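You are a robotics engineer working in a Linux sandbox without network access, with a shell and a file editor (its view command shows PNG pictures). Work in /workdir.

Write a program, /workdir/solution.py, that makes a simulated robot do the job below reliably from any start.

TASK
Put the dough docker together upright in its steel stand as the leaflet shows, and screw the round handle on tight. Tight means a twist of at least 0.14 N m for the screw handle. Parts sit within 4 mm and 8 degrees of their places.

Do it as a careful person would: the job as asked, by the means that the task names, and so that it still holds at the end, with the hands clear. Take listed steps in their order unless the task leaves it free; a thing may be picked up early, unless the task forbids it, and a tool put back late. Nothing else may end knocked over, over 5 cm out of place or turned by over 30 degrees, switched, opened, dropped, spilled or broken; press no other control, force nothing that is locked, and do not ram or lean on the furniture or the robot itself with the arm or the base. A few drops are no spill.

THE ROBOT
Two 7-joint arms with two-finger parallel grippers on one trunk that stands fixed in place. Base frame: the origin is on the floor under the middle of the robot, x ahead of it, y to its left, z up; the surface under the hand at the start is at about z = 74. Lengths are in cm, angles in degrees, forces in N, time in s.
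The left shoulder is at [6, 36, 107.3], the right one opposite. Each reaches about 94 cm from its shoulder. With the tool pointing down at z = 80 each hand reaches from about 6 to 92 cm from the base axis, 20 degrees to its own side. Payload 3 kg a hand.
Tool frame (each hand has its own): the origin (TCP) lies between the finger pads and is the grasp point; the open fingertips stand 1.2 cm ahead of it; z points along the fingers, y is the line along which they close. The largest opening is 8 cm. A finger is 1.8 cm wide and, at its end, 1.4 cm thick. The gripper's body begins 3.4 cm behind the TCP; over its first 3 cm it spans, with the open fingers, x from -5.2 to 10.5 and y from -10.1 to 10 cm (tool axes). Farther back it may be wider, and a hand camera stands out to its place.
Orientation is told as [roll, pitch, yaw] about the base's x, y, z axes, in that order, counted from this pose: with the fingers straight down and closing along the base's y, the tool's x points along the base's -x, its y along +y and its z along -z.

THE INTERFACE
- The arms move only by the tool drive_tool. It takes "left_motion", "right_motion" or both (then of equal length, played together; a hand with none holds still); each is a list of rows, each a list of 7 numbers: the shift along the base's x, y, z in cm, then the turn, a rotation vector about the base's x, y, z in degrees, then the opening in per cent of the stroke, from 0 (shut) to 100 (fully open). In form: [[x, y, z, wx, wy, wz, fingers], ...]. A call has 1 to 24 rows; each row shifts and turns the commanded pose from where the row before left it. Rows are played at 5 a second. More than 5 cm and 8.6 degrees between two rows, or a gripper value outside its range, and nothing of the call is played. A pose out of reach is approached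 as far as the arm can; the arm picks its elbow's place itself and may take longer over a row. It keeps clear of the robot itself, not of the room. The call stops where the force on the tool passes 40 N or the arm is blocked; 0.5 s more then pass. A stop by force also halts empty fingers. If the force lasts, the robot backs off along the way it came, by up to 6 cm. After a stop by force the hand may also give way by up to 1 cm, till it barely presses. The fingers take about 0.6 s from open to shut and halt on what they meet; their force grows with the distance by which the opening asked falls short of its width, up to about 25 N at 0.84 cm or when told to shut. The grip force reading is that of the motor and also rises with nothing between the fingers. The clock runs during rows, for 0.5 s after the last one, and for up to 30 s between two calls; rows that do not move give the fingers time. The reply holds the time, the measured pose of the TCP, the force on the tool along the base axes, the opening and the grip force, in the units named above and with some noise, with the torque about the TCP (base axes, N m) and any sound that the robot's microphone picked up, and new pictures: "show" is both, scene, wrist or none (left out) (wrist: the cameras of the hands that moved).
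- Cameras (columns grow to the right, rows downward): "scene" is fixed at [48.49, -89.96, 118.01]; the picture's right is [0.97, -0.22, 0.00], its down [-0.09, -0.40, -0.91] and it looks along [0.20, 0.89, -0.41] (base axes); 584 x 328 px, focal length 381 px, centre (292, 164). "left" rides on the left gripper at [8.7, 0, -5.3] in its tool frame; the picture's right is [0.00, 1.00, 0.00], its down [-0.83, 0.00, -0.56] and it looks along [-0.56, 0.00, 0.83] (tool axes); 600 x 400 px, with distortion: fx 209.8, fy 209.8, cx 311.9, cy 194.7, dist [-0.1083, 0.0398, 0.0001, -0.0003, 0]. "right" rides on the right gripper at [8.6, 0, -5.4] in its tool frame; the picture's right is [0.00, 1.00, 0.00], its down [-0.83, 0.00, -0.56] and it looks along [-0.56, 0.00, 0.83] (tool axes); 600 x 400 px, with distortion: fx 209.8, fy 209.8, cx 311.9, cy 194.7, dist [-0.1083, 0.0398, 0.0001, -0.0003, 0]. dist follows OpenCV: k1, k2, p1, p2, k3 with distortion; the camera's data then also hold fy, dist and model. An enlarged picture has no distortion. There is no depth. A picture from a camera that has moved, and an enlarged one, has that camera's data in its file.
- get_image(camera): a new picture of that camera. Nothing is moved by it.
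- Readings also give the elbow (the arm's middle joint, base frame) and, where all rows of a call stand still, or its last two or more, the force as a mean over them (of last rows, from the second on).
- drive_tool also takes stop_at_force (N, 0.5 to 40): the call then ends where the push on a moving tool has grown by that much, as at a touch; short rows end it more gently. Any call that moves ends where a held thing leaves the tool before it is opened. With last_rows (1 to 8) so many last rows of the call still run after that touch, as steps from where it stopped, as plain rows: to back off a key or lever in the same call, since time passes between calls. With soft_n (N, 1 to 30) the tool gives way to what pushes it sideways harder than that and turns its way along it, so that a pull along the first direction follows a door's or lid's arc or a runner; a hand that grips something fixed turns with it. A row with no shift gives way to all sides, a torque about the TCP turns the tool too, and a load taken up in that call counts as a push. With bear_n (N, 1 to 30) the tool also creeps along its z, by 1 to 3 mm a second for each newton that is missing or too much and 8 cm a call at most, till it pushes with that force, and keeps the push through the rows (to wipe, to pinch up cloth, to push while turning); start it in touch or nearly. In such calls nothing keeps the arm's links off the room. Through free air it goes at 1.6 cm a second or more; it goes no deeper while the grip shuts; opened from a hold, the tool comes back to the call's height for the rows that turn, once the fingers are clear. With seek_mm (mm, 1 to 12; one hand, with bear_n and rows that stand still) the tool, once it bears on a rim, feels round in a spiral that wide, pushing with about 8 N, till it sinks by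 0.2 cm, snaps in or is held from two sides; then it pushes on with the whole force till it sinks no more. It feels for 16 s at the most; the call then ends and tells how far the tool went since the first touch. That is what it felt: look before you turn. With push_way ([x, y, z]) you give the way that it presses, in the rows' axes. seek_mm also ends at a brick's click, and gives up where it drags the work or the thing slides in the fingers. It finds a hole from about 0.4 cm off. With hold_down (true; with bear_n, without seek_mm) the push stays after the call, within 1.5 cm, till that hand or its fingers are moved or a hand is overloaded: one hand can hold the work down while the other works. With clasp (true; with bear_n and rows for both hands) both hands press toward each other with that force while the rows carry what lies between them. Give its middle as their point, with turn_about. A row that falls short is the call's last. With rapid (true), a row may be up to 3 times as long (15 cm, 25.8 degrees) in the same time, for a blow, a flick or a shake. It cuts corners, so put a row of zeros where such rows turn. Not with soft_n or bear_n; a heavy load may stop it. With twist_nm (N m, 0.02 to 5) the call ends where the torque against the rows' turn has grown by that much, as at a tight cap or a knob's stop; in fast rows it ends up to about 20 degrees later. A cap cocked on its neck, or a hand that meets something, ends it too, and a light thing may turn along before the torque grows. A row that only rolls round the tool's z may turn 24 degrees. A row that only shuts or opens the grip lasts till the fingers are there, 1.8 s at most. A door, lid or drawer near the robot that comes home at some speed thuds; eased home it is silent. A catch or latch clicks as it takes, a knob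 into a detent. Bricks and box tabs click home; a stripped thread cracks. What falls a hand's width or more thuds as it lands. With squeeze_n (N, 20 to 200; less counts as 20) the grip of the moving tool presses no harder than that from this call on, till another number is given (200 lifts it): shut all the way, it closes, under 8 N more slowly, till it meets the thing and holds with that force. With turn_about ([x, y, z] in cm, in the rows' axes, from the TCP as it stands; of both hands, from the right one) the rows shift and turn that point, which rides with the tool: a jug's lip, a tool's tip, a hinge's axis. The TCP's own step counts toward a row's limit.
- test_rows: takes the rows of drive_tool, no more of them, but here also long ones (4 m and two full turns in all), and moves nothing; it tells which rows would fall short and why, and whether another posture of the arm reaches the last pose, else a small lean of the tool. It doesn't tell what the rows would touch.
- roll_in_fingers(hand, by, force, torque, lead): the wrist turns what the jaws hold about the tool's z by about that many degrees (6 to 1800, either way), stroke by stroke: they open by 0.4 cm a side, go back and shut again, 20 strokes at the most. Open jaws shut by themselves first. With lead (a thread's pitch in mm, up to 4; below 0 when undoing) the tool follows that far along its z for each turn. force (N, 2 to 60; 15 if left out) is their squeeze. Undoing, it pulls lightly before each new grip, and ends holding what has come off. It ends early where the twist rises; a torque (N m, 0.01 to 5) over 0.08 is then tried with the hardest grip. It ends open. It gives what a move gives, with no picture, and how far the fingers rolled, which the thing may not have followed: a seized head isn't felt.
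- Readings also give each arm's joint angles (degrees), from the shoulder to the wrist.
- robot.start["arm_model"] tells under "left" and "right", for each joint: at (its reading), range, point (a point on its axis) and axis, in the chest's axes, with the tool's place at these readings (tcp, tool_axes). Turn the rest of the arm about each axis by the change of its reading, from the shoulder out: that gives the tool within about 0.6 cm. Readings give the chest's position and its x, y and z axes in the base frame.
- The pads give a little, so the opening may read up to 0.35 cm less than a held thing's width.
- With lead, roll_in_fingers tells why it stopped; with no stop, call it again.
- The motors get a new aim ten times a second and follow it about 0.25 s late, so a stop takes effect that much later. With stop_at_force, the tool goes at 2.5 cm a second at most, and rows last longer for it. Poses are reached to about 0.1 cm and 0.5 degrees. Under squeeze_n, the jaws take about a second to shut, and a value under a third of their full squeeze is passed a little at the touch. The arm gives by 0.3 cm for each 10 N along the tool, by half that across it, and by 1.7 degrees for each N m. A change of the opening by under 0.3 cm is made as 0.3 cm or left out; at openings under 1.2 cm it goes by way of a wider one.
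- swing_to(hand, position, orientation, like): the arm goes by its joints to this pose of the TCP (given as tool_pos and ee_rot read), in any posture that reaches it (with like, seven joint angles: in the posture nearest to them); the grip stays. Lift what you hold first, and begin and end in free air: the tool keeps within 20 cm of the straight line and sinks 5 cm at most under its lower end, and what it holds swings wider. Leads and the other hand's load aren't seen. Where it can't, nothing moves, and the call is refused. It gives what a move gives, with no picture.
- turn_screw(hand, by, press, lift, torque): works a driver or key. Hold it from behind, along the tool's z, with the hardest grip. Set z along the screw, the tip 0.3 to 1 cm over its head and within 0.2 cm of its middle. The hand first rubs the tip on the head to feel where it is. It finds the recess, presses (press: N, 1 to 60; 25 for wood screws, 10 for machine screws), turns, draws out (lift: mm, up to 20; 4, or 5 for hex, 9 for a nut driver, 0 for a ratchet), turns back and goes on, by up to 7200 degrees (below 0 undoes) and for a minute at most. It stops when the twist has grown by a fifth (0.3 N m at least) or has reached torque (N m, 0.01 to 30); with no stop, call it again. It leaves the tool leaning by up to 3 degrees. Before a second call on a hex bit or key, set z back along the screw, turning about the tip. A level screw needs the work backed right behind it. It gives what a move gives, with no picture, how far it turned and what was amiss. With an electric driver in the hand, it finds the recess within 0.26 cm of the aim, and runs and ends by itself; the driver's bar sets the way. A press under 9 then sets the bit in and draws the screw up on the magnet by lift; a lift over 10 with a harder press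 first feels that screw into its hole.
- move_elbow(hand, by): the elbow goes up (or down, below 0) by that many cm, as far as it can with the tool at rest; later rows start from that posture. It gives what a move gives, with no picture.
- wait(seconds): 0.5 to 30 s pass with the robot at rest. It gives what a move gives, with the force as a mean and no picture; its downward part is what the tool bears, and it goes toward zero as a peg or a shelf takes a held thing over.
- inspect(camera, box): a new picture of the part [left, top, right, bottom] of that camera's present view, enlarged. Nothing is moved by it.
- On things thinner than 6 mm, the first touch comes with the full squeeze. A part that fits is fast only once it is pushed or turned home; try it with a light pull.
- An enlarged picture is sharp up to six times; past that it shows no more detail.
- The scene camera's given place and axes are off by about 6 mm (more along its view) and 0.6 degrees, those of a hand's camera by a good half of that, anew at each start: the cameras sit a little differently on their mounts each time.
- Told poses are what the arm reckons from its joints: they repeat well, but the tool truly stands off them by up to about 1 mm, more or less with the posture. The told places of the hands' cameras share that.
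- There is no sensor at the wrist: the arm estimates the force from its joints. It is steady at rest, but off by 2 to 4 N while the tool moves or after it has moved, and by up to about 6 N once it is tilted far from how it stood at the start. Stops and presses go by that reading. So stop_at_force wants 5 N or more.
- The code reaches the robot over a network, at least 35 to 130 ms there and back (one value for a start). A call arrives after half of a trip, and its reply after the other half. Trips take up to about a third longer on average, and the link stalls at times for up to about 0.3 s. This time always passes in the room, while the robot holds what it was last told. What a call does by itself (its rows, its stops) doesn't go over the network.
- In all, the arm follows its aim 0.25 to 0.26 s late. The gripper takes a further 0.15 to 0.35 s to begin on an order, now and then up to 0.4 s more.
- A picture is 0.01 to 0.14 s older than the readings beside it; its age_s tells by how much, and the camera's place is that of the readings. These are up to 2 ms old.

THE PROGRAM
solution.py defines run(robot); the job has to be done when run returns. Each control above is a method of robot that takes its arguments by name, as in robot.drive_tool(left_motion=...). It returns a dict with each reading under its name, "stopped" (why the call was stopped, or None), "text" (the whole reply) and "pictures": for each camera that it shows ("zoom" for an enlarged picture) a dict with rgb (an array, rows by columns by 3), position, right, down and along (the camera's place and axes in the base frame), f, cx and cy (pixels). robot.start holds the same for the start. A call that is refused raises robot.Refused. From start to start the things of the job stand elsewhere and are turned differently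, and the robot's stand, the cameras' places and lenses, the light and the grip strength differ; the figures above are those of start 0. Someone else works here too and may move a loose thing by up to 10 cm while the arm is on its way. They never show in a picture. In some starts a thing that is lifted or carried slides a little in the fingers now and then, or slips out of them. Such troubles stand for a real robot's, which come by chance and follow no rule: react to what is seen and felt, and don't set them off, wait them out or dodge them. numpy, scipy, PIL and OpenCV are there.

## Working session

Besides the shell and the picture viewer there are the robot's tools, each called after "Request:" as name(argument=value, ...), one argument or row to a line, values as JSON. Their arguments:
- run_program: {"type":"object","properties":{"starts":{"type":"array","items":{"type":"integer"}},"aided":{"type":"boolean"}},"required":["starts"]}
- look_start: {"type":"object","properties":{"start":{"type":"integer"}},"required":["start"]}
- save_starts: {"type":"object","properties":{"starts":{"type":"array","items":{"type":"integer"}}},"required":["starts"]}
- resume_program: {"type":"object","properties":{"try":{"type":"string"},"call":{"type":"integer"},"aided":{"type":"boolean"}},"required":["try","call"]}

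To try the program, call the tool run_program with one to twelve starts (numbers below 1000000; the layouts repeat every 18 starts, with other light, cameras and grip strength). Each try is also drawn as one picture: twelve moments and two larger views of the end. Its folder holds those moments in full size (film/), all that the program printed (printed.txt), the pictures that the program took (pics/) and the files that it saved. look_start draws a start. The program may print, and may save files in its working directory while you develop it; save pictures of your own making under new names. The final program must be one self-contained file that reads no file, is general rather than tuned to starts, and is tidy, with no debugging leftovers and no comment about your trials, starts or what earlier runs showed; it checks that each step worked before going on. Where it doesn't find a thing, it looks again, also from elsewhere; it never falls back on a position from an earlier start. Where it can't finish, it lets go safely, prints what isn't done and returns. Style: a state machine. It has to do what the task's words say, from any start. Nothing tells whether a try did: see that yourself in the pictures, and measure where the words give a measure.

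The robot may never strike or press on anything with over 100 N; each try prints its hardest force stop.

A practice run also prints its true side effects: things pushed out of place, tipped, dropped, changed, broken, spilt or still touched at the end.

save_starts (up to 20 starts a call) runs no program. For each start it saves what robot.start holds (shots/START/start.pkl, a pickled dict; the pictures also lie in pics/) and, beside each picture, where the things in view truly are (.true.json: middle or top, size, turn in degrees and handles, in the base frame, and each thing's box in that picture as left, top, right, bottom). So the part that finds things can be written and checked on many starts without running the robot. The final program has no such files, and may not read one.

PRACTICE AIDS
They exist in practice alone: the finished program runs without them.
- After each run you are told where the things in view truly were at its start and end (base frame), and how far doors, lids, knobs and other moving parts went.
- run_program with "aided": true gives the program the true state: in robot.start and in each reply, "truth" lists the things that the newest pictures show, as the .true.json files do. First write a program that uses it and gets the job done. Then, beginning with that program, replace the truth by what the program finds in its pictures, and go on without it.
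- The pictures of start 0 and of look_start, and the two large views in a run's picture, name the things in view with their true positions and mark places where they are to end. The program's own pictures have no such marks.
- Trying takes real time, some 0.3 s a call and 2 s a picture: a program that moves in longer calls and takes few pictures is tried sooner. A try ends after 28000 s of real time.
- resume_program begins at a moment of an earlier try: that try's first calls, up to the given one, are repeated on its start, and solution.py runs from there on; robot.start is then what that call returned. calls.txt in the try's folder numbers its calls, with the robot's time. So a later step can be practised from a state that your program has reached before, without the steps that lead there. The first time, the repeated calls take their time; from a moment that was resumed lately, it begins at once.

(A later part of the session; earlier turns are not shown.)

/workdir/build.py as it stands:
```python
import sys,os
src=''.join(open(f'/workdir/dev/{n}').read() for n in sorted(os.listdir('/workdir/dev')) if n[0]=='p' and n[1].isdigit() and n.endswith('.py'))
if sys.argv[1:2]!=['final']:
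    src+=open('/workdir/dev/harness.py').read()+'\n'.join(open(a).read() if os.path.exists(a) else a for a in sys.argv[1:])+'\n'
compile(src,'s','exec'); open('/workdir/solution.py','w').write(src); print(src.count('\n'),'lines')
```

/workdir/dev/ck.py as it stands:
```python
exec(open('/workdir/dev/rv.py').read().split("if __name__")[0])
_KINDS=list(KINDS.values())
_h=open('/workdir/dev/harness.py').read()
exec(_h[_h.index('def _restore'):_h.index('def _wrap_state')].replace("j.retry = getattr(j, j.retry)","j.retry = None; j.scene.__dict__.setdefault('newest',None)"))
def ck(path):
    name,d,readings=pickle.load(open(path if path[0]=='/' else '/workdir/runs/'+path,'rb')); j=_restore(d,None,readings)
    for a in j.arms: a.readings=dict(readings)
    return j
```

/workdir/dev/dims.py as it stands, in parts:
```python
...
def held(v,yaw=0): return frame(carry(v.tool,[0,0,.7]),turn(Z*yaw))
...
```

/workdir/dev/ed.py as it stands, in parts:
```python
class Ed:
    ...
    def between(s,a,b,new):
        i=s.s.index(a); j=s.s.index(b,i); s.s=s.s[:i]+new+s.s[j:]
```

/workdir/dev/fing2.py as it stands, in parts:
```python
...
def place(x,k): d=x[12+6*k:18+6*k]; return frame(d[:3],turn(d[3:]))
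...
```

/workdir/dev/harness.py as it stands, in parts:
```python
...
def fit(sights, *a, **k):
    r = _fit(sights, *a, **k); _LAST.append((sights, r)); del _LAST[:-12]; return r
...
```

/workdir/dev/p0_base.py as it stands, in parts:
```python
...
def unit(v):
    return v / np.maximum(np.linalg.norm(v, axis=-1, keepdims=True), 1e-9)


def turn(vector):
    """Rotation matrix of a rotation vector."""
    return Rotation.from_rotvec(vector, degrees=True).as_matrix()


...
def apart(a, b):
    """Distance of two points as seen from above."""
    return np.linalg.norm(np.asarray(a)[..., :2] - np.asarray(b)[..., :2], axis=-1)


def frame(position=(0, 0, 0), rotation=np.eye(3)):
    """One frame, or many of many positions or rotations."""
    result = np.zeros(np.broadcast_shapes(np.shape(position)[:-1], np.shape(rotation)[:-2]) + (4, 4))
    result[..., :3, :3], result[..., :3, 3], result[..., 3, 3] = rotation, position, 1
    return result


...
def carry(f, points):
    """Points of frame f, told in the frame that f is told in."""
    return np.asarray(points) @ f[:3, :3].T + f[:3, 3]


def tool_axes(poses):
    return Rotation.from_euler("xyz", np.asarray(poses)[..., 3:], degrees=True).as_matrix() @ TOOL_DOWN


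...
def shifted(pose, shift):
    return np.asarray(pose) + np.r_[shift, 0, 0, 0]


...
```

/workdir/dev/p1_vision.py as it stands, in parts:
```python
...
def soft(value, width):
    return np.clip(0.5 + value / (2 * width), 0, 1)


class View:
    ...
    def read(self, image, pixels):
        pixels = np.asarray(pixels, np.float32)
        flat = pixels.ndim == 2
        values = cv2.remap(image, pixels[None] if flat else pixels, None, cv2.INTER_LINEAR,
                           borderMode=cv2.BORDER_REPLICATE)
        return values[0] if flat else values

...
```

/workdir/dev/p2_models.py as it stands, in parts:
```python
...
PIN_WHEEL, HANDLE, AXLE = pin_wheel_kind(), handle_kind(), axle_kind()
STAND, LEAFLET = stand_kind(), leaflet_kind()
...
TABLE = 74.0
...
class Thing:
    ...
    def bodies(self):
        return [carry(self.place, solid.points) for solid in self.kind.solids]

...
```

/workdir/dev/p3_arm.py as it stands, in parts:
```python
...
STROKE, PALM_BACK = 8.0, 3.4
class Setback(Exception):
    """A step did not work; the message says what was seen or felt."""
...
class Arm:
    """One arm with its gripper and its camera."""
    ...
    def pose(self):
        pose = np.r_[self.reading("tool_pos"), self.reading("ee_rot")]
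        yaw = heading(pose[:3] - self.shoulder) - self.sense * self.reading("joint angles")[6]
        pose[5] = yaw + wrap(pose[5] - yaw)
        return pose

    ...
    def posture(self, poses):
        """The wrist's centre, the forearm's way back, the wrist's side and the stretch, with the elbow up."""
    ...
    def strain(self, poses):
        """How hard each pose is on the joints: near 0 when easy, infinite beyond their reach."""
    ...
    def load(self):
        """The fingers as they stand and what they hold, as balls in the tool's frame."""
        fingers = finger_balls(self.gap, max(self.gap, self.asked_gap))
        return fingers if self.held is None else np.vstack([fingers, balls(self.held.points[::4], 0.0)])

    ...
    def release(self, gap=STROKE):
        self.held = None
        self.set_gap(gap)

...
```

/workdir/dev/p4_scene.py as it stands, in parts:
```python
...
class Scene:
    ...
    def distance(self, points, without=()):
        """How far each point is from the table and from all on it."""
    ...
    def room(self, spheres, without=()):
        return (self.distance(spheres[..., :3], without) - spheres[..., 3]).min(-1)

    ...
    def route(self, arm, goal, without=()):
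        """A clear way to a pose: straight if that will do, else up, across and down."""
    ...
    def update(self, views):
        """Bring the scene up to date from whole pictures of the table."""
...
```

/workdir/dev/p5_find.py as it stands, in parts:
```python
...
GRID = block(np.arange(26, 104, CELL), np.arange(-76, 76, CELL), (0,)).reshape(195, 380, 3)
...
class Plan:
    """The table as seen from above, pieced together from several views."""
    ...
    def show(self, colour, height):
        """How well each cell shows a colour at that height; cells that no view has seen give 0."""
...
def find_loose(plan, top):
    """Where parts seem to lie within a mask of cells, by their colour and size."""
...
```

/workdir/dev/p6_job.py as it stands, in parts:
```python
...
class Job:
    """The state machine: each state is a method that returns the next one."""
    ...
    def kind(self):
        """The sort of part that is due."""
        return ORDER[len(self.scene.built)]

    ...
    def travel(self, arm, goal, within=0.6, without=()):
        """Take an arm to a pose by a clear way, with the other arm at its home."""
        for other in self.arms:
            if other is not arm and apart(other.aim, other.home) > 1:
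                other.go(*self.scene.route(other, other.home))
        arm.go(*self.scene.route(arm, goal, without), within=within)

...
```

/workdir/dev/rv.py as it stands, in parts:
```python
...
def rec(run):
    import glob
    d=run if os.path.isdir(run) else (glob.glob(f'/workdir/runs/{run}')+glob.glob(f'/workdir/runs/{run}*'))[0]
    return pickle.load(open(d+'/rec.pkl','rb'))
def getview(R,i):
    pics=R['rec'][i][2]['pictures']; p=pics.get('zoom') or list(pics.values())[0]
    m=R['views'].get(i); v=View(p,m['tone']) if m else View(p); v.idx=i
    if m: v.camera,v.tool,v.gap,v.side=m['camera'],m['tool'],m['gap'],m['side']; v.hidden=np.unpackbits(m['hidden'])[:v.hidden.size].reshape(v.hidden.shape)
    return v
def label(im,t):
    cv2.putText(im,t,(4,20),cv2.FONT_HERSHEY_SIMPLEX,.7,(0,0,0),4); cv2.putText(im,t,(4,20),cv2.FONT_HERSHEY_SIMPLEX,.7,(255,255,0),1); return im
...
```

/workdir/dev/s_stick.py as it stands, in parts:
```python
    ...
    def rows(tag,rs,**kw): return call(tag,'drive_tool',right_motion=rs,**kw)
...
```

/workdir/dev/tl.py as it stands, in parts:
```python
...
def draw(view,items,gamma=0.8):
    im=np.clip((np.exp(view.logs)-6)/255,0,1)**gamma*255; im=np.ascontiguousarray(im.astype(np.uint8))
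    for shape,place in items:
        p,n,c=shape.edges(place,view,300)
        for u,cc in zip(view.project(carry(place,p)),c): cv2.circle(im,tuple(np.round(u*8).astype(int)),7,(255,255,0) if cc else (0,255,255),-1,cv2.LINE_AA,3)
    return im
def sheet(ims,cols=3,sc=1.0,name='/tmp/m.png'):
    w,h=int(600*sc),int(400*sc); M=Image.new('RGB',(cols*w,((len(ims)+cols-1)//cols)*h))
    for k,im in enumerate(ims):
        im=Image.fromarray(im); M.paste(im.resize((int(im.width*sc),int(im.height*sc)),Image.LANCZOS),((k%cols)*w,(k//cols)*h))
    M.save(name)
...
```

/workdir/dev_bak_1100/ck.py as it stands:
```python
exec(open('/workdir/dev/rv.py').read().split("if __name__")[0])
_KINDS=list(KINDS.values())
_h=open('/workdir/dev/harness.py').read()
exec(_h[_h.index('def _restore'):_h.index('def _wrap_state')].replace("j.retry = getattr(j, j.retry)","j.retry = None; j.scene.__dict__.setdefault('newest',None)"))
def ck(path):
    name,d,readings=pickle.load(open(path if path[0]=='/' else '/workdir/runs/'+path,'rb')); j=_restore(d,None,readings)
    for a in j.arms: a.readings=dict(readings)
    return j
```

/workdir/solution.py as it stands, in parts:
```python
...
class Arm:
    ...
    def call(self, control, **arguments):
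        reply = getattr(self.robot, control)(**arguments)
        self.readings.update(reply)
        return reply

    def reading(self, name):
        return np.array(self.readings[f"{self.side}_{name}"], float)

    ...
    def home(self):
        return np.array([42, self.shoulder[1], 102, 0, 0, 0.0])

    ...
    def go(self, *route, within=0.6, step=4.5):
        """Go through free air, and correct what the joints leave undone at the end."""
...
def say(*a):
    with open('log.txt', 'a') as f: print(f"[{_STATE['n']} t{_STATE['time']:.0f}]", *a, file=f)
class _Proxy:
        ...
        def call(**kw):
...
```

```bash
cd /workdir && cat > dev/t13.py <<'E'
exec(open('/workdir/dev/ck.py').read())
R=rec('016_start41'); M=R['start']['arm_model']['left']
def fk(q):
    F=np.eye(4); pts=[];ax=[]
    for p,a,d in zip(M['point'],M['axis'],np.array(q)-M['at']):
        pts.append(carry(F,p)+[0,0,107.32]); ax.append(F[:3,:3]@a)
        F=F@frame(p)@frame(rotation=turn(np.array(a)*d))@frame(-np.array(p))
    return np.array(pts),np.array(ax),carry(F,M['tcp'])+[0,0,107.32]
j=ck(sorted(p for p in os.listdir('/workdir/runs/016_start41') if p.startswith('ck_026'))[0].join(['016_start41/','']))
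arm=j.arms[0]
for n in (267,269,270):
    r=R['rec'][n-1][2]; pose=np.r_[r['left_tool_pos'],r['left_ee_rot']]
    pts,ax,tcp=fk(r['left_joint angles']); w,b,s,st=arm.posture(pose[None])
    print(n,pose,'true wrist',pts[4],'hinge',ax[5],'elbow',pts[3],'\n    model',w[0],np.cross(tool_axes(pose)[:,2],s[0]),'elbow',w[0]+b[0]*38.4)
    body=arm.body(pose[None],arm.load())[0]; d=j.scene.distance(body[:,:3],j.scene.loose)-body[:,3]; print('    room',d[-10:])
    print('   ',[(t['name'],t['centre'],t['tilt']) for t in r.get('truth',[]) if 'axle' in t['name'] or 'stand' in t['name']])
E
python3 dev/t13.py
```

```text
267 [ 77.94   1.06  79.89  -0.5  -10.4    4.  ] true wrist [65.984  3.696 98.743] hinge [0.299 0.953 0.059] elbow [ 31.97   17.065 113.136] 
    model [66.779  5.513 98.904] [0.506 0.857 0.096] elbow [ 38.738  19.562 121.061]
    room [ 1.62  18.304 15.015  8.381 22.438 23.402 27.054 28.018 31.67  32.634]
    [('docker axle', [64.5, -8.5, 84.8], 0), ('docker stand', [64.5, -8.5, 76.6], 0), ('axle board', [63.5, -32.5, 76.1], 0)]
269 [ 77.95   0.94  78.24  -0.3  -10.     4.  ] true wrist [66.11   3.527 97.214] hinge [0.308 0.95  0.062] elbow [ 32.287  17.143 111.82 ] 
    model [66.928  5.339 97.348] [0.507 0.857 0.095] elbow [ 38.99   19.382 119.637]
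    room [ 0.879 16.748 14.117  7.61  20.914 21.868 25.558 26.512 30.201 31.155]
    [('docker axle', [64.7, -8.8, 84.9], 3), ('docker stand', [64.5, -8.5, 76.6], 0), ('axle board', [63.5, -32.5, 76.1], 0)]
270 [ 78.14   1.2   75.87  -0.4  -10.1    4.2 ] true wrist [66.317  3.831 94.862] hinge [0.311 0.948 0.063] elbow [ 32.743  17.445 110.034] 
    model [67.074  5.603 94.951] [0.505 0.858 0.095] elbow [ 39.397  19.362 117.737]
    room [ 0.788 14.351 12.847  7.07  18.622 19.574 23.369 24.321 28.117 29.068]
    [('docker axle', [64.7, -8.8, 84.9], 3), ('docker stand', [64.5, -8.5, 76.6], 0), ('axle board', [63.5, -32.5, 76.1], 0)]
```

```bash
cd /workdir && cat > dev/s_elbow.py <<'E'
def SCRIPT(job):
    arm=job.arms[0]
    def st(tag): say(tag, arm.pose, arm.reading('joint angles'), arm.reading('elbow'), arm.readings['time'])
    def loop(n=1):
        for _ in range(n):
            arm.go([66,20,104,0,-10,-140]); arm.go([70,0,106,0,-10,-45]); st('far'); arm.go(arm.home); st('home')
    def up(by=30):
        r=arm.call('move_elbow',hand='left',by=by); st('UP'); say(r['text'][-300:].replace('\n',' | '))
    arm.go(arm.home); st('home'); loop(2); up(); up()
    arm.go([66,20,104,0,-10,-140]); st('a'); up(); arm.go([70,0,106,0,-10,-45]); st('b'); up()
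    arm.go([56,25,102,0,0,-100]); st('c'); up()
    arm.go([70,20,104,10,25,60]); st('d'); up()
    arm.go(arm.home); st('home'); loop(2)
    def sw():
        r=arm.call('swing_to',hand='left',position=arm.home[:3].tolist(),orientation=[0,0,0],like=[0,-30,0,156,0,54,0]); arm.aim=arm.pose; st('SWING'); say(r['text'][-300:].replace('\n',' | '))
    sw(); sw()
    try: loop(5)
    except Setback as e: say(e); arm.go(arm.home); st('home')
    up(); sw()
E
python3 build.py dev/s_elbow.py && tail -3 solution.py
```

```text
1696 lines
    except Setback as e: say(e); arm.go(arm.home); st('home')
    up(); sw()
```

Request:
run_program(
  starts=[0],
  aided=true,
)

```text
start 0: the program ran to its end; ended at 131 s after 45 calls; force stops 0; side effects: none; picture: runs/019_start0/film.png
truly, at the start (base frame, cm): docker axle middle [76.4, -26.9, 85.0], turned -92.0 degrees; guide wheel middle [57.4, -31.8, 75.6], turned 12.0 degrees; pin wheel middle [78.4, 15.0, 75.9], turned 12.0 degrees; spacer middle [77.9, -31.2, 75.7], turned 56.0 degrees; pin wheel middle [53.1, 22.6, 74.7], turned 158.0 degrees; spacer middle [77.2, -39.8, 75.7], turned 6.0 degrees; pin wheel middle [68.9, 12.9, 75.9], turned 16.0 degrees; spacer middle [80.9, -24.3, 75.7], turned 114.0 degrees; pin wheel middle [68.5, 22.2, 75.9], turned 51.0 degrees; guide wheel middle [48.5, -40.6, 74.5], turned -44.0 degrees; screw handle middle [63.0, -16.5, 75.2], turned -116.0 degrees; pin wheel board middle [68.5, 15.5, 75.0], turned -90.0 degrees; axle board middle [69.2, -32.2, 76.1], turned -92.0 degrees; docker stand middle [69.5, -8.5, 76.6], turned -90.0 degrees
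truly, at the end (base frame, cm): docker axle middle [76.4, -26.9, 85.0], turned -92.0 degrees; guide wheel middle [57.4, -31.8, 75.6], turned 12.0 degrees; pin wheel middle [78.4, 15.0, 75.9], turned 12.0 degrees; spacer middle [77.9, -31.2, 75.7], turned 56.0 degrees; pin wheel middle [53.1, 22.6, 74.7], turned 158.0 degrees; spacer middle [77.2, -39.8, 75.7], turned 6.0 degrees; pin wheel middle [68.9, 12.9, 75.9], turned 16.0 degrees; spacer middle [80.9, -24.3, 75.7], turned 114.0 degrees; pin wheel middle [68.5, 22.2, 75.9], turned 51.0 degrees; guide wheel middle [48.5, -40.6, 74.5], turned -44.0 degrees; screw handle middle [63.0, -16.5, 75.2], turned -116.0 degrees; axle board middle [69.2, -32.2, 76.1], turned -92.0 degrees; docker stand middle [69.5, -8.5, 76.6], turned -90.0 degrees; sprinkles middle [48.5, 69.5, 77.3], turned 0.0 degrees; pin wheel board middle [68.5, 15.5, 75.0], turned -90.0 degrees
```

```bash
cd /workdir && grep -v "^\S* \S*     " runs/019_start0/log.txt | sed 's/  */ /g' | cut -c1-220; grep "move_elbow\|swing_to" runs/019_start0/log.txt | sed 's/.*|//' | cut -c1-200
```

```text
[1 t2] home [ 41.94 35.95 101.97 -0.1 -0.2 0.1 ] [ 2.8 -30.2 -2.8 156.6 -1.6 53.4 1.5] [ -2.8 36.8 138.81] 1.8
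[3 t9] far [ 69.87 -0.1 105.99 0.2 -9.9 -45. ] [ 41. 29.6 -15.6 82.1 11.9 60. -22.1] [ 24.4 22.9 130.9] 9.4
[4 t12] home [ 41.82 35.89 102.06 -0.2 -0.2 -0.1 ] [ 26.3 -33.7 -26.3 156.2 -17.1 55.7 13.7] [ -2.6 44.31 137.71] 12.4
[6 t20] far [ 69.69 -0.22 106.06 -0.2 -10.1 -45. ] [ 65.8 39. -51.2 80.9 36.6 66.2 -34.1] [ 21.71 16.81 128.6 ] 20.2
[7 t24] home [ 41.74 35.8 102.07 0.2 -0.1 -0.2 ] [ 136.7 41. -136.9 155.1 30.6 60.9 -24.3] [ -1.91 20.8 135.1 ] 23.7
[8 t25] UP [ 41.72 35.82 102.09 0.2 -0.1 -0.2 ] [ 157.9 33. -157.4 156.3 14.5 55.4 -11.4] [ -2.81 29. 137.89] 25.0
[8 t25] [0.7, 1.4, 0.8] | right_ft_torque: [-0.16, 0.04, 0.04] | right_finger_gap: 8.0 | right_grip_force: 0.0 | right_joint angles: [7.8, -12.2, 6.9, 134.3, 1.7, 57.9, 13.6] | right_elbow: [7.2, -34.81, 139.9] | chest p
[9 t26] UP [ 41.72 35.81 102.09 0.2 -0.1 -0.2 ] [ 157.8 33. -157.3 156.3 14.6 55.4 -11.5] [ -2.81 29. 137.89] 25.9
[9 t26] force: [0.9, 0.8, 0.9] | right_ft_torque: [-0.03, 0.01, 0.01] | right_finger_gap: 8.0 | right_grip_force: 0.0 | right_joint angles: [7.8, -12.2, 6.9, 134.3, 1.7, 57.9, 13.6] | right_elbow: [7.2, -34.81, 139.9] | 
[10 t30] a [ 65.62 19.83 104.07 -0.1 -10.1 -140.2 ] [ 144.9 -27.7 -123.3 98.9 -15. 71.3 -115.2] [ 25.28 41.09 133.2 ] 30.3
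[11 t31] UP [ 65.62 19.79 104.08 -0.1 -10.1 -140.1 ] [ 149.8 -24.6 -129.9 99.2 -10.7 70.4 -117.9] [ 24.7 39.49 133.79] 31.3
[11 t31] rce: [1.3, 0.9, 0.3] | right_ft_torque: [-0.17, -0.01, -0.05] | right_finger_gap: 8.0 | right_grip_force: 0.0 | right_joint angles: [7.8, -12.2, 6.9, 134.3, 1.7, 57.9, 13.6] | right_elbow: [7.2, -34.81, 139.9] |
[12 t34] b [ 69.56 -0.29 106.12 0. -9.9 -44.8 ] [ 163.8 -49.1 -112. 80. -46.6 70.7 7.1] [ 33. 35.92 125.6 ] 34.5
[13 t35] UP [ 69.56 -0.27 106.12 0. -9.9 -45. ] [ 163.8 -49.1 -112. 80.1 -46.5 70.6 7. ] [ 32.99 35.89 125.7 ] 35.4
[13 t35] rce: [1.0, 1.2, -0.1] | right_ft_torque: [-0.16, 0.01, -0.02] | right_finger_gap: 8.0 | right_grip_force: 0.0 | right_joint angles: [7.8, -12.2, 6.9, 134.3, 1.7, 57.9, 13.6] | right_elbow: [7.2, -34.81, 139.9] |
[14 t38] c [ 55.54 24.73 102.17 0.2 -0.2 -99.9 ] [105.1 -49.5 -80.6 126.4 -51.5 73.2 -50.6] [ 19.91 56.21 128.81] 37.6
[15 t40] UP [ 55.62 24.78 102.15 0.1 -0.1 -100. ] [ 57.1 -4.7 -43.9 130.3 -4. 53. -84.3] [ 12.61 36.32 139.3 ] 39.9
[15 t40] 1.4, 1.2, 0.4] | right_ft_torque: [-0.26, -0.02, 0.08] | right_finger_gap: 8.0 | right_grip_force: 0.0 | right_joint angles: [7.8, -12.2, 6.9, 134.3, 1.7, 57.8, 13.6] | right_elbow: [7.2, -34.81, 139.9] | chest 
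[16 t45] d [ 69.56 19.75 104.15 10.2 25. 59.8 ] [ 37.2 41.6 -44.3 71.3 42.1 100.9 52.1] [ 29.7 25.19 127. ] 44.7
[17 t46] UP [ 69.56 19.77 104.16 10.2 25. 59.7 ] [ 24.4 35.9 -23.2 72.5 30.1 95.8 57.5] [ 29.79 28.8 128.5 ] 46.0
[17 t46] 0.9, 0.7, -0.2] | right_ft_torque: [-0.18, 0.03, 0.02] | right_finger_gap: 8.0 | right_grip_force: 0.2 | right_joint angles: [7.8, -12.2, 6.9, 134.3, 1.7, 57.8, 13.6] | right_elbow: [7.2, -34.81, 139.9] | chest 
[18 t48] home [ 41.55 35.76 102.15 0. 0.1 -0.1 ] [ 26.6 -34.1 -26.2 156.2 -17.3 56.4 14.1] [ -2.69 44.4 137.6 ] 48.5
[21 t57] far [ 70. 0.04 106.01 -0.1 -10. -44.8 ] [ 65.7 39.7 -51.8 80.3 37.3 66.7 -34.4] [ 21.81 16.71 128.3 ] 56.9
[22 t60] home [ 41.93 36.08 102.02 0.2 -0.3 -0. ] [ 133.8 41.9 -134.7 154.8 32.5 61.4 -26. ] [ -1.41 19.8 134.71] 59.9
[24 t68] far [ 69.87 0.05 106.09 0.1 -10.1 -44.6 ] [ 163.7 -49. -112.4 80. -46.4 70.2 7. ] [ 33.02 36.01 125.7 ] 67.5
[25 t70] home [ 41.83 35.93 102.18 0.4 -0.1 0.1 ] [ 59.3 -53. -55.5 153.1 -44.7 70.8 36.3] [ 0.4 58.8 130. ] 70.5
[26 t73] SWING [ 41.99 35.96 101.98 0.1 -0.1 -0.1 ] [ 0.1 -30. 0. 156.4 -0.1 53.6 0.1] [ -2.6 35.99 138.79] 73.0
[26 t73] force: [0.5, 0.8, 1.2] | right_ft_torque: [-0.04, 0.12, 0.12] | right_finger_gap: 8.0 | right_grip_force: 0.1 | right_joint angles: [7.8, -12.2, 6.9, 134.3, 1.7, 57.8, 13.6] | right_elbow: [7.2, -34.81, 139.9] |
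[27 t74] SWING [ 41.99 35.95 102. 0.1 -0.1 -0.1 ] [ 0.2 -30. 0. 156.4 -0.2 53.6 0.1] [ -2.7 36. 138.8] 73.8
[27 t74] force: [0.4, 0.7, 1.1] | right_ft_torque: [-0.04, 0.11, 0.11] | right_finger_gap: 8.0 | right_grip_force: 0.0 | right_joint angles: [7.8, -12.2, 6.9, 134.3, 1.7, 57.8, 13.6] | right_elbow: [7.2, -34.81, 139.9] |
[29 t81] far [ 69.91 -0.09 105.99 -0.3 -9.9 -44.7 ] [ 38.4 29.5 -12.4 81.9 10.6 60.2 -21.2] [ 24.8 23.38 130.9 ] 81.4
[30 t84] home [ 41.86 35.92 102.07 -0.4 -0.2 0.1 ] [ 23.1 -32.8 -23.3 156.2 -14.6 55.2 11.7] [ -2.6 43.21 138.01] 84.4
[32 t92] far [ 69.79 -0.11 106.13 -0.2 -10.1 -44.5 ] [ 62. 36.4 -45. 81.1 31.7 64.5 -31.4] [ 22.19 18. 129.29] 92.0
[33 t95] home [ 41.7 35.8 102.13 -0.3 0.1 0.1 ] [ 49.7 -44.6 -48.1 154.4 -35.2 63.9 28.7] [ -1.11 53.89 133.71] 95.0
[35 t103] far [ 69.63 -0.26 106.13 -0.1 -10. -44.7 ] [ 163.8 -49.2 -112. 79.9 -46.5 70.6 7.1] [ 33.1 35.91 125.6 ] 102.6
[36 t106] home [ 41.59 35.77 102.13 -0.1 -0.1 0.3 ] [ 59.6 -54. -55.7 153.4 -44.9 71.2 36.9] [ 0.29 59.21 129.6 ] 105.6
[39 t114] far [ 69.96 -0.03 105.93 0.1 -10.2 -45. ] [ 162.3 -52.8 -107.8 79.4 -51.4 72.6 8.3] [ 33.81 36.62 124.4 ] 114.0
[40 t117] home [ 41.97 36.02 101.97 0.1 -0.3 -0.1 ] [ 62.7 -57.1 -58.3 152.6 -48.4 73.6 38.7] [ 1.12 60.69 128.11] 117.0
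[42 t125] far [ 69.8 -0.05 106.06 0.2 -10.2 -44.9 ] [ 161.2 -55.4 -104.1 79.4 -55.3 74.6 9.9] [ 34.32 37.2 123.59] 124.6
[43 t128] home [ 41.83 35.92 102.12 -0.1 -0.2 -0.1 ] [ 65.5 -61.1 -59.7 152.2 -50.9 77. 41. ] [ 1.8 62.29 126.22] 127.6
[44 t130] UP [ 41.85 35.92 102.13 0.1 -0.1 -0. ] [ 4.9 -30.5 -4.9 156.5 -3.2 53.8 2.5] [ -2.9 37.48 138.71] 129.7
[44 t130] 8, 2.0] | right_ft_torque: [-0.24, 0.18, 0.09] | right_finger_gap: 8.0 | right_grip_force: 0.1 | right_joint angles: [7.8, -12.2, 6.9, 134.3, 1.7, 57.8, 13.6] | right_elbow: [7.2, -34.81, 139.9] | chest positio
[45 t131] SWING [ 41.99 35.95 102.04 0.1 -0.1 -0.1 ] [ 0.4 -30.1 -0.4 156.3 -0.3 53.7 0.2] [ -2.71 36.09 138.8 ] 130.7
[45 t131] [0.3, 1.0, 1.4] | right_ft_torque: [-0.17, 0.08, 0.11] | right_finger_gap: 8.0 | right_grip_force: 0.1 | right_joint angles: [7.8, -12.2, 6.9, 134.3, 1.7, 57.8, 13.6] | right_elbow: [7.2, -34.81, 139.9] | chest
 None ['left hand out of reach, approached as far as the arm can: row 1']
 None ['left hand out of reach, approached as far as the arm can: row 1']
 None ['left hand out of reach, approached as far as the arm can: row 1']
 None ['left hand out of reach, approached as far as the arm can: row 1']
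 None ['left hand out of reach, approached as far as the arm can: row 1']
 None ['left hand out of reach, approached as far as the arm can: row 1']
 None []
 None []
 None ['left hand out of reach, approached as far as the arm can: row 1']
 None []
```

```bash
cd /workdir && cat > dev/slips.py <<'E'
import pickle,sys,glob,re
import numpy as np
np.set_printoptions(precision=1,suppress=True,linewidth=220)
for run in sorted(sum((glob.glob(f'/workdir/runs/{a}*') for a in sys.argv[1:]),[])):
    try: d=pickle.load(open(f'{run}/rec.pkl','rb'))
    except Exception: continue
    grab=None; picks=0; before=None
    for i,(n,k,r) in enumerate(d['rec']):
        if not isinstance(r,dict) or n!='drive_tool': continue
        h='left' if 'left_motion' in k else 'right'; m=k[h+'_motion']
        if len(m)==1 and m[0][6]==0 and not any(m[0][:6]) and r[h+'_finger_gap']>.5: grab=(r['time'],r[h+'_tool_pos'],r[h+'_finger_gap']); picks+=1; before=r.get('truth',[])
        if 'left the tool' in (r['stopped'] or ''):
            later=[x[2] for x in d['rec'][i+1:i+22] if isinstance(x[2],dict) and x[2].get('truth')]
            new={(t['name'],tuple(t['centre']),t['tilt']) for x in later[4:] for t in x['truth'] if not any(b['name']==t['name'] and np.linalg.norm(np.subtract(b['centre'],t['centre']))<.5 for x0 in d['rec'][:i] if isinstance(x0[2],dict) for b in x0[2].get('truth',[]))}
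            stand=[t['centre'] for x in later for t in x['truth'] if 'stand' in t['name']][:1]
            print(run[-11:],i+1,'pick',picks,f'dt {r["time"]-grab[0]:.1f} gap {grab[2]}',np.array(grab[1]),'->',np.array(r[h+'_tool_pos']),list(new)[:2],'stand',stand)
E
python3 dev/slips.py 00 01
```

```text
016_start37 308 pick 12 dt 8.5 gap 2.24 [ 64.7 -29.5  77.5] -> [48.1 -0.3 95. ] [('screw handle', (49.6, 0.7, 75.2), 90)] stand [[64.5, -3.5, 76.6]]
016_start40 84 pick 1 dt 1.5 gap 0.97 [ 70.5 -22.   92.1] -> [ 70.5 -22.   96.7] [] stand [[64.5, -3.5, 76.6]]
016_start41 242 pick 7 dt 4.5 gap 5.25 [66.7 23.2 76.8] -> [69.9 -6.8 98.8] [('pin wheel', (78.0, 0.8, 74.7), 180)] stand [[64.5, -8.5, 76.6]]
016_start41 273 pick 8 dt 3.1 gap 5.25 [78.1  1.2 75.8] -> [74.6 -3.5 90.5] [('caddy', (55.5, 76.5, 75.7), 0), ('pin wheel', (67.9, 7.2, 75.9), 180)] stand [[64.5, -8.5, 76.6]]
016_start42 238 pick 7 dt 1.4 gap 5.26 [78.  29.  76.8] -> [78.  29.  81.2] [] stand [[69.5, -3.5, 76.6]]
016_start42 414 pick 15 dt 1.4 gap 2.34 [52.   4.  79.7] -> [52.   3.9 84. ] [] stand [[69.5, -3.5, 76.6]]
016_start42 448 pick 16 dt 1.2 gap 2.34 [52.   4.  79.6] -> [52.   4.  83.5] [] stand [[69.5, -3.5, 76.6]]
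016_start48 318 pick 12 dt 3.5 gap 5.12 [ 61.2 -22.8  76.1] -> [ 63.2 -15.5  87.8] [('guide wheel', (62.2, -18.2, 75.7), 0)] stand [[74.5, 11.5, 76.6]]
016_start48 431 pick 15 dt 9.5 gap 2.3 [75.4 37.9 78.4] -> [58.3  6.2 82.2] [('spacer', (61.5, 11.7, 76.6), 89), ('guide wheel', (60.2, 9.6, 76.7), 89)] stand [[74.5, 11.5, 76.6]]
```

```bash
cd /workdir && cp -r dev dev_bak_1330 && cat dev/ed.py && python3 - <<'E'
exec(open('/workdir/dev/ed.py').read())
with Ed('p3_arm.py') as e:
    e('''STROKE, PALM_BACK = 8.0, 3.4
''','''STROKE, PALM_BACK = 8.0, 3.4
HOME_JOINTS = [0, -30, 0, 156, 0, 54, 0]
''')
    e('''    def strain(self, poses):
        """How hard''','''    def strain(self, poses, reach=70.8):
        """How hard''')
    e("(stretch < 70.8)","(stretch < reach)")
    e("for k in (-7.5, 0, 7.5)]","for k in (-8.3, 0, 8.3)]")
    e('''    def set_gap(self, gap):''','''    def raise_elbow(self):
        """Undo the elbow's sideways drift, which leads to the joints' ends and takes the forearm off its way."""
        if abs(self.reading("joint angles")[2]) < 10:
            return
        if np.allclose(self.aim, self.home):
            self.call("swing_to", hand=self.side, position=self.home[:3].tolist(), orientation=[0, 0, 0], like=HOME_JOINTS)
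        else:
            self.call("move_elbow", hand=self.side, by=30)

    def set_gap(self, gap):''')
with Ed('p4_scene.py') as e:
    e.between('    def route(self','    # ---- what the pictures show','''    def route(self, arm, goal, without=()):
        """A clear way to a pose: straight if that will do, else up, across and down."""
        here, fingers = arm.aim, arm.load()
        lowest = max(min(here[2], goal[2]), TABLE + 9)
        crossings = [(here, goal)] if apart(here, goal) < 1 or min(here[2], goal[2]) >= lowest else []
        crossings += [[shifted(pose, Z * max(height - pose[2], 0)) for pose in (here, goal)]
                      for height in np.arange(lowest, TABLE + 42, 3.0)]
        ends = self.room(arm.body(np.array([here, goal]), fingers), without).min()
        best, least = None, np.inf
        for a, b in crossings:
            way, beyond = min(((way, np.isinf(arm.strain(trace(way), 71.5)).sum()) for way in arm.ways(a, b)),
                              key=lambda option: option[1])
            margin = min(2.2, ends - 0.05) if a is here else 2.2
            if beyond < least and self.room(arm.body(trace(way), fingers), without).min() >= margin:
                best, least = [here, *way, goal], beyond
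            if least == 0:
                break
        if best is None:
            raise Setback(f"there is no clear way for the {arm.side} arm")
        return [pose for last, pose in zip(best, best[1:]) if not np.allclose(pose, last)] or [goal]

''')
with Ed('p3_arm.py') as e:
    e('''    def body(self, poses, fingers):''','''    def ways(self, a, b):
        """The straight way between two poses, and ways on which the hand is upright and drawn in at their middle."""
        middle = (a + b) / 2 * [1, 1, 1, 0, 0, 1]
        inward = unit((self.shoulder - middle[:3]) * [1, 1, 0])
        return [[a, b]] + [[a, shifted(middle, pull * inward), b] for pull in (0, 8, 16, 24)]

    def body(self, poses, fingers):''')
with Ed('p0_base.py') as e:
    e('''def circle(radius''','''def trace(poses):
    """Closely spaced poses on the straight lines from each pose to the next."""
    return np.vstack([np.linspace(a, b, int(max(np.linalg.norm((b - a)[:3]) / 1.5, np.abs(b - a)[3:].max() / 6)) + 2)
                      for a, b in zip(poses, poses[1:])])


def circle(radius''')
with Ed('p5_find.py') as e:
    e("fit(sights, place, spread, reaches=(8, 5, 4, 3)) for place","fit(sights, place, spread, reaches=(8, 5, 4, 3), search=min(search, 0.2)) for place")
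with Ed('p6_job.py') as e:
    e('''                other.go(*self.scene.route(other, other.home))
        arm.go(*self.scene.route(arm, goal, without), within=within)
''','''                other.go(*self.scene.route(other, other.home))
                other.raise_elbow()
        arm.go(*self.scene.route(arm, goal, without))
        arm.raise_elbow()
''')
    e("def travel(self, arm, goal, within=0.6, without=()):","def travel(self, arm, goal, without=()):")
    e('''        arm.release(kind.width + 1.8)
''','''        arm.release()
''')
    e('''        arm.release(HANDLE.width + 1.6)
''','''        arm.release()
''')
    e('''        arm.asked_gap, self.retry, self.tight = HANDLE.width + 1.6, self.verify, False
''','''        self.retry, self.tight = self.verify, False
''')
    e('''            arm.aim = arm.pose
            before, felt''','''            arm.aim = arm.pose
            arm.release()  # all the way, since the handle may cling to a pad
            before, felt''')
E
grep -n "within" dev/p6_job.py; cat dev/t9.py
```

```text
class Ed:
    def __init__(s,p): s.p='/workdir/dev/'+p; s.s=open(s.p).read()
    def __enter__(s): return s
    def __exit__(s,t,*a):
        if t is None: open(s.p,'w').write(s.s)
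    def __call__(s,a,b):
        assert s.s.count(a)==1,(s.s.count(a),a)
        s.s=s.s.replace(a,b)
    def between(s,a,b,new):
        i=s.s.index(a); j=s.s.index(b,i); s.s=s.s[:i]+new+s.s[j:]
118:        arm.go(shifted(pose, Z * 1.2), within=0.1, step=1.5)
188:        raise Setback(f"no {self.kind.name} is in sight and within reach")
207:        arm.go(shifted(pose, upward * 0.6), within=0.08)
240:        arm.go(over, within=0.04, step=1.2)
271:                   within=0.08, step=1.2)
exec(open('/workdir/dev/ck.py').read())
import glob
LAY={}
for d in sorted(glob.glob('/workdir/runs/01[34]_*')):
    if os.path.exists(d+'/ck_9999.pkl'): LAY[int(d.split('start')[1])%18]=d
def full(s,n=10):
    s.built=[]
    for k in ORDER[:n]: s.built.append(Thing(k,s.seat(k)))
def desc(s,p,without=()):
    t=time.time(); r=s.plan_pick(p,without); t=time.time()-t
    if not r.arm: return 'NONE'
    cost,a,held,pose,gap=r; fb=finger_balls(p.kind.width,gap); body=a.body(pose[None],fb); wo=[p,*without]
    rf,rr=s.room(body[:,:len(fb)],wo)[0],min(s.room(body[:,len(fb):]+[0,0,h,0],wo)[0] for h in (0,2,4,6,9))
    return f'{a.side[0]}{angle(-Z,held[:3,2]):.0f}'+('' if np.isfinite(s.plan_mount(a,p.kind,held)[0]) else '*')+('c' if gap<p.kind.width+.6 else 'n' if gap<p.kind.width+1 else '')+(f'[{rf:.2f},{rr:.2f}]' if rf<.2 or rr<.3 else '')+(f'${cost:.0f}' if cost>10 else '')+(f'({t:.0f}s)' if t>3 else '')
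if __name__=='__main__':
  for L in ([int(a) for a in sys.argv[1:]] or sorted(LAY)):
    j=ck(LAY[L]+'/ck_9999.pkl'); s=j.scene; out=[]; t=time.time()
    for p in s.loose: p.place=s.settle(p,p.views)[0]; p.views=[]
    for kind in ORDER:
        p=min([p for p in s.loose if p.kind is kind],key=lambda p:apart(p.middle,s.stand.middle))
        d=desc(s,p); out.append(kind.name[:3]+':'+d+(str(p.middle[:2].round()) if d=='NONE' else ''))
        if d=='NONE' or s.plan_pick(p).cost>15:
            c0=s.plan_pick(p).cost
            for o in sorted([o for o in s.loose if o is not p and apart(o.middle,p.middle)<20],key=lambda o:apart(o.middle,p.middle)):
                d=desc(s,p,[o])
                if s.plan_pick(p,[o]).cost<c0-1:
                    out.append(f'<move {o.kind.name}:{desc(s,o)} then {d}>'); o.place=level((50,-40,77.5)); break
        s.loose.remove(p); s.built.append(Thing(kind,s.seat(kind)))
    print(L,' '.join(out),f'{time.time()-t:.0f}s',flush=True)
```

```bash
cd /workdir && timeout 570 python3 dev/t9.py 0 1 2 3 4 5 6 7 8 9 10 11 12 13 14 15 16 17
```

```text
0 axl:r0 gui:r30 pin:l10 spa:r0 pin:l10 spa:r0 pin:l10 spa:r0 pin:l20 gui:r10 han:l70*n[0.16,1.74]$11 9s
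1 axl:r0 gui:r10 pin:l0 spa:r80*[0.42,0.28] pin:r0 spa:r0 pin:l0 spa:r25c[0.17,2.80]$14 pin:l20 gui:r10 han:r90* 14s
2 axl:r0 gui:r0 pin:l10 spa:r0 pin:l0 spa:r60* pin:l0 spa:r0 pin:l0 gui:r40 han:r85*c$11 17s
3 axl:r0 gui:r10 pin:r0 spa:r0 pin:l30[0.15,4.07] spa:r10 pin:l10 spa:r10[0.16,1.72]$11 pin:l10 gui:r0 han:r70*n$11(3s) 15s
4 axl:r0 gui:r0 pin:r0 spa:r0 pin:l0 spa:r10 pin:l0 spa:r0 pin:l10 gui:r20[0.18,1.84] han:r80* 12s
5 axl:r0 gui:r40 pin:r0 spa:r10 pin:l0 spa:r0 pin:l0 spa:r0 pin:r0 gui:r10 han:r70* 14s
6 axl:r0 gui:r10 pin:l0 spa:r0n$14 pin:l0 spa:r0 pin:l0 spa:r5c$13 pin:l0 gui:r0 han:r80* 18s
7 axl:r0 gui:r0 pin:l30 spa:r0 pin:r0 spa:r0 pin:l0 spa:r40$10 pin:l0 gui:r20 han:r80* 12s
8 axl:r0 gui:r10 pin:r0 spa:r0 pin:l0 spa:r10 pin:l10 spa:r0 pin:l0 gui:r40 han:r70*(3s) 15s
9 axl:r0 gui:r10 pin:l30 spa:r10[0.22,0.20] pin:r0 spa:r0 pin:l0 spa:r0 pin:l20 gui:r0 han:r70* 12s
10 axl:r0 gui:r10 pin:r0 spa:r10 pin:l0 spa:r0 pin:l0 spa:r45c$15 pin:l0 gui:r20 han:r70*(3s) 16s
11 axl:r0 gui:r0 pin:l10 spa:r0 pin:r0 spa:r10c[0.17,-0.28]$18 pin:l0 spa:r0 pin:l30 gui:r40 han:r70* 21s
12 axl:r20 gui:r30 pin:l0 spa:l20c[0.17,0.09]$20 <move handle:r70*n$11(4s) then r20c[0.17,-0.18]$15> pin:l0 spa:r110*c[0.50,0.14]$15 pin:l0 spa:r20 pin:l0 gui:r40 han:r20*(3s) 32s
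13 axl:r0 gui:l0 pin:r0 spa:r0$11 pin:l0 spa:r10 pin:l0 spa:r60*[0.17,0.38] pin:l10 gui:r10 han:r80*n 12s
14 axl:r0 gui:r0 pin:l0 spa:r0 pin:r0 spa:r0 pin:l20 spa:r0 pin:l0 gui:r10 han:r90* 11s
15 axl:r0 gui:l10 pin:r0 spa:r0 pin:l40 spa:r0 pin:l0 spa:r60* pin:l20 gui:r10 han:r115*c[0.31,0.17]$13(5s) 21s
16 axl:r0 gui:r40 pin:r0 spa:r90* pin:l0 spa:r0 pin:l0 spa:r25c[0.10,1.31]$16 pin:l20 gui:r40 han:r80* 19s
17 axl:r0 gui:l0 pin:l0 spa:r0 pin:l30 spa:r0 pin:l10 spa:r5c$15 pin:l0 gui:r10 han:r70* 28s
```

```bash
cd /workdir && for s in 37 40 43 44; do grep -m1 views runs/016_start$s/log.txt | cut -c1-80; done; cat > /tmp/a.py <<'E'
exec(open('/workdir/dev/rv.py').read().split("if __name__")[0])
ims=[]
for s in (37,38,40,43,44,47):
    R=rec(f'016_start{s}'); i=sorted(R['views'])[2]; ims.append(label(draw(getview(R,i),[],1.0),f'{s} {i}'))
sheet(ims,3,0.9)
E
python3 /tmp/a.py
```

```text
[30 t27]   views [14, 16, 18, 20, 23, 25, 27, 29] tones [ 0.3  -0.49  4.79  0.27
[30 t26]   views [14, 16, 18, 20, 23, 25, 27, 29] tones [ 0.23 -0.41  4.79  0.26
[30 t27]   views [14, 16, 18, 20, 23, 25, 27, 29] tones [ 0.26 -0.41  4.96  0.26
[30 t28]   views [14, 16, 18, 20, 23, 25, 27, 29] tones [ 0.29 -0.43  4.75  0.29
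```

View /tmp/m.png

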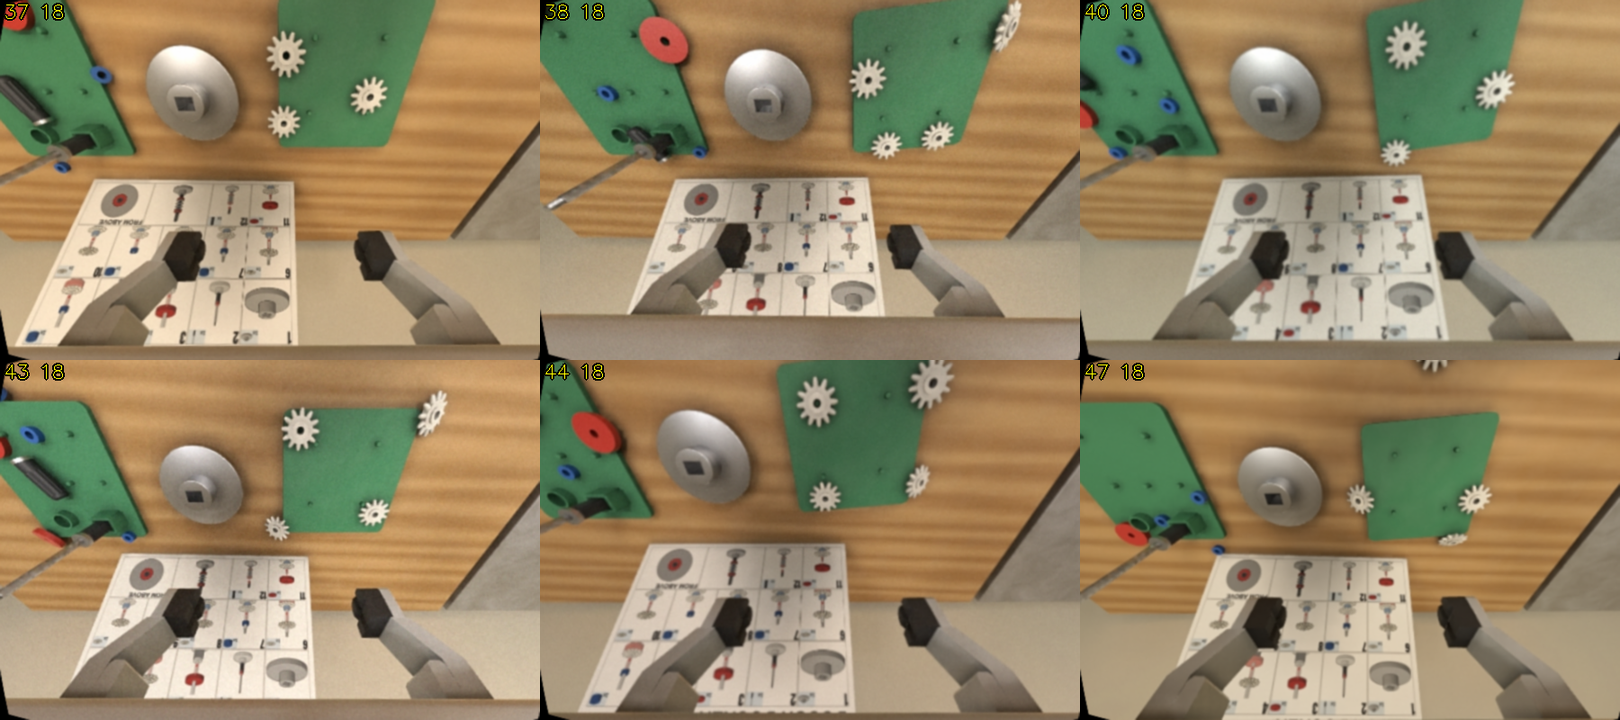

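```bash
cd /workdir && python3 - <<'E'
exec(open('/workdir/dev/ed.py').read())
with Ed('harness.py') as e:
    e('''SAVE = True;''','''DROP = None  # function(job, kind, rng) -> None | ('rows', n) | ('disc', r)
_D = {'held': None, 'plan': None, 'job': None, 'rng': None}
_call = Arm.call
def _call2(s, control, **kw):
    job = _D['job']
    if DROP and job and control == 'drive_tool' and s.held is not None and 'bear_n' not in kw:
        if _D['held'] is not s.held: _D.update(held=s.held, plan=DROP(job, s.held.kind, _D['rng']), rows=0)
        key = f'{s.side}_motion'; rows = kw[key]; plan = _D['plan']
        if plan:
            at = carry(s.tool, s.held.place[:3, 3]) + np.cumsum(np.array(rows)[:, :3], 0)
            r = apart(at, job.scene.stand.middle)
            hit = np.flatnonzero(_D['rows'] + np.arange(len(rows)) >= plan[1]) if plan[0] == 'rows' else np.flatnonzero((r < 9) & (at[:, 2] > 94))
            _D['rows'] += len(rows)
            if len(hit):
                k = hit[0]; wide = min(100, (s.held.kind.width + 0.8) * 12.5)
                if plan[0] == 'rows':
                    _call(s, control, **{key: (rows[:k] + [row[:6] + [wide] for row in (rows[k:] + [[0] * 7] * 3)[:3]])[:24]})
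                else:
                    _call(s, control, **{key: rows[:k + 1]})
                    here = carry(s.tool, s.held.place[:3, 3]); mid = job.scene.stand.middle
                    to = mid + unit((here - mid) * [1, 1, 0]) * plan[1] - here
                    _call(s, control, **{key: [[to[0] / 3, to[1] / 3, 0, 0, 0, 0, 0]] * 3})
                    _call(s, control, **{key: [[0] * 6 + [wide]] * 3})
                say('DROPPED', s.held.kind.name, plan, s.pose); _D['plan'] = None
                reply = _call(s, control, **{key: [[0] * 7]}); reply['stopped'] = s.readings['stopped'] = 'dropped'
                return reply
    return _call(s, control, **kw)
Arm.call = _call2
SAVE = True;''')
    e('''job = Job(proxy); (SCRIPT''','''job = Job(proxy); _D.update(job=job, rng=np.random.default_rng(int(abs(robot.start['left_tool_pos'][0] * 1e3 + robot.start['right_tool_pos'][1] * 1e5)))); (SCRIPT''')
with Ed('p5_find.py') as e:
    pass
E
cat > dev/s_drop.py <<'E'
def DROP(job, kind, rng):
    if job.picks > 1 or job.setbacks: return None
    u = rng.random()
    if kind is AXLE: return ('rows', rng.integers(12, 30)) if u < .7 else None
    return ('disc', rng.uniform(4, 6)) if u < .25 else ('rows', rng.integers(6, 36)) if u < .4 else None
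E
sed -n 1,30p build.py
```

```text
import sys,os
src=''.join(open(f'/workdir/dev/{n}').read() for n in sorted(os.listdir('/workdir/dev')) if n[0]=='p' and n[1].isdigit() and n.endswith('.py'))
if sys.argv[1:2]!=['final']:
    src+=open('/workdir/dev/harness.py').read()+'\n'.join(open(a).read() if os.path.exists(a) else a for a in sys.argv[1:])+'\n'
compile(src,'s','exec'); open('/workdir/solution.py','w').write(src); print(src.count('\n'),'lines')
```

```bash
cd /workdir && python3 - <<'E'
exec(open('/workdir/dev/ed.py').read())
with Ed('p1_vision.py') as e:
    e('''                "dark": lambda''','''                "rough": lambda: soft(cv2.morphologyEx(light, cv2.MORPH_GRADIENT, np.ones((5, 5))) - 0.2, 0.1),
                "dark": lambda''')
with Ed('p5_find.py') as e:
    e('''def find_loose(plan, top):
    """Where parts seem to lie within a mask of cells, by their colour and size."""
    height = TABLE + 1.6
    red, blue, pale, black = (plan.show(colour, height) * top for colour in ("red", "blue", "pale", "black"))
''','''def find_loose(plan, top, stand):
    """Where parts seem to lie within a mask of cells, by their colour and size; on the pale stand, pins by their shadows."""
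    height = TABLE + 1.6
    red, blue, pale, black = (plan.show(colour, height) * top for colour in ("red", "blue", "pale", "black"))
    pale = np.where(apart(GRID, stand.middle) > STAND.radius + 1, pale, plan.show("rough", height + 1))
''')
with Ed('p4_scene.py') as e:
    e('''        screens = [body for thing in (self.stand, *self.built, *axles) for body in thing.bodies]
''','''        screens = self.stand.bodies[1:] + [body for thing in self.built + axles for body in thing.bodies]
''')
    e("find_loose(Plan(views, screens), top > 2)","find_loose(Plan(views, screens), top > 2, self.stand)")
E
python3 build.py dev/s_drop.py
```

```text
1743 lines
```

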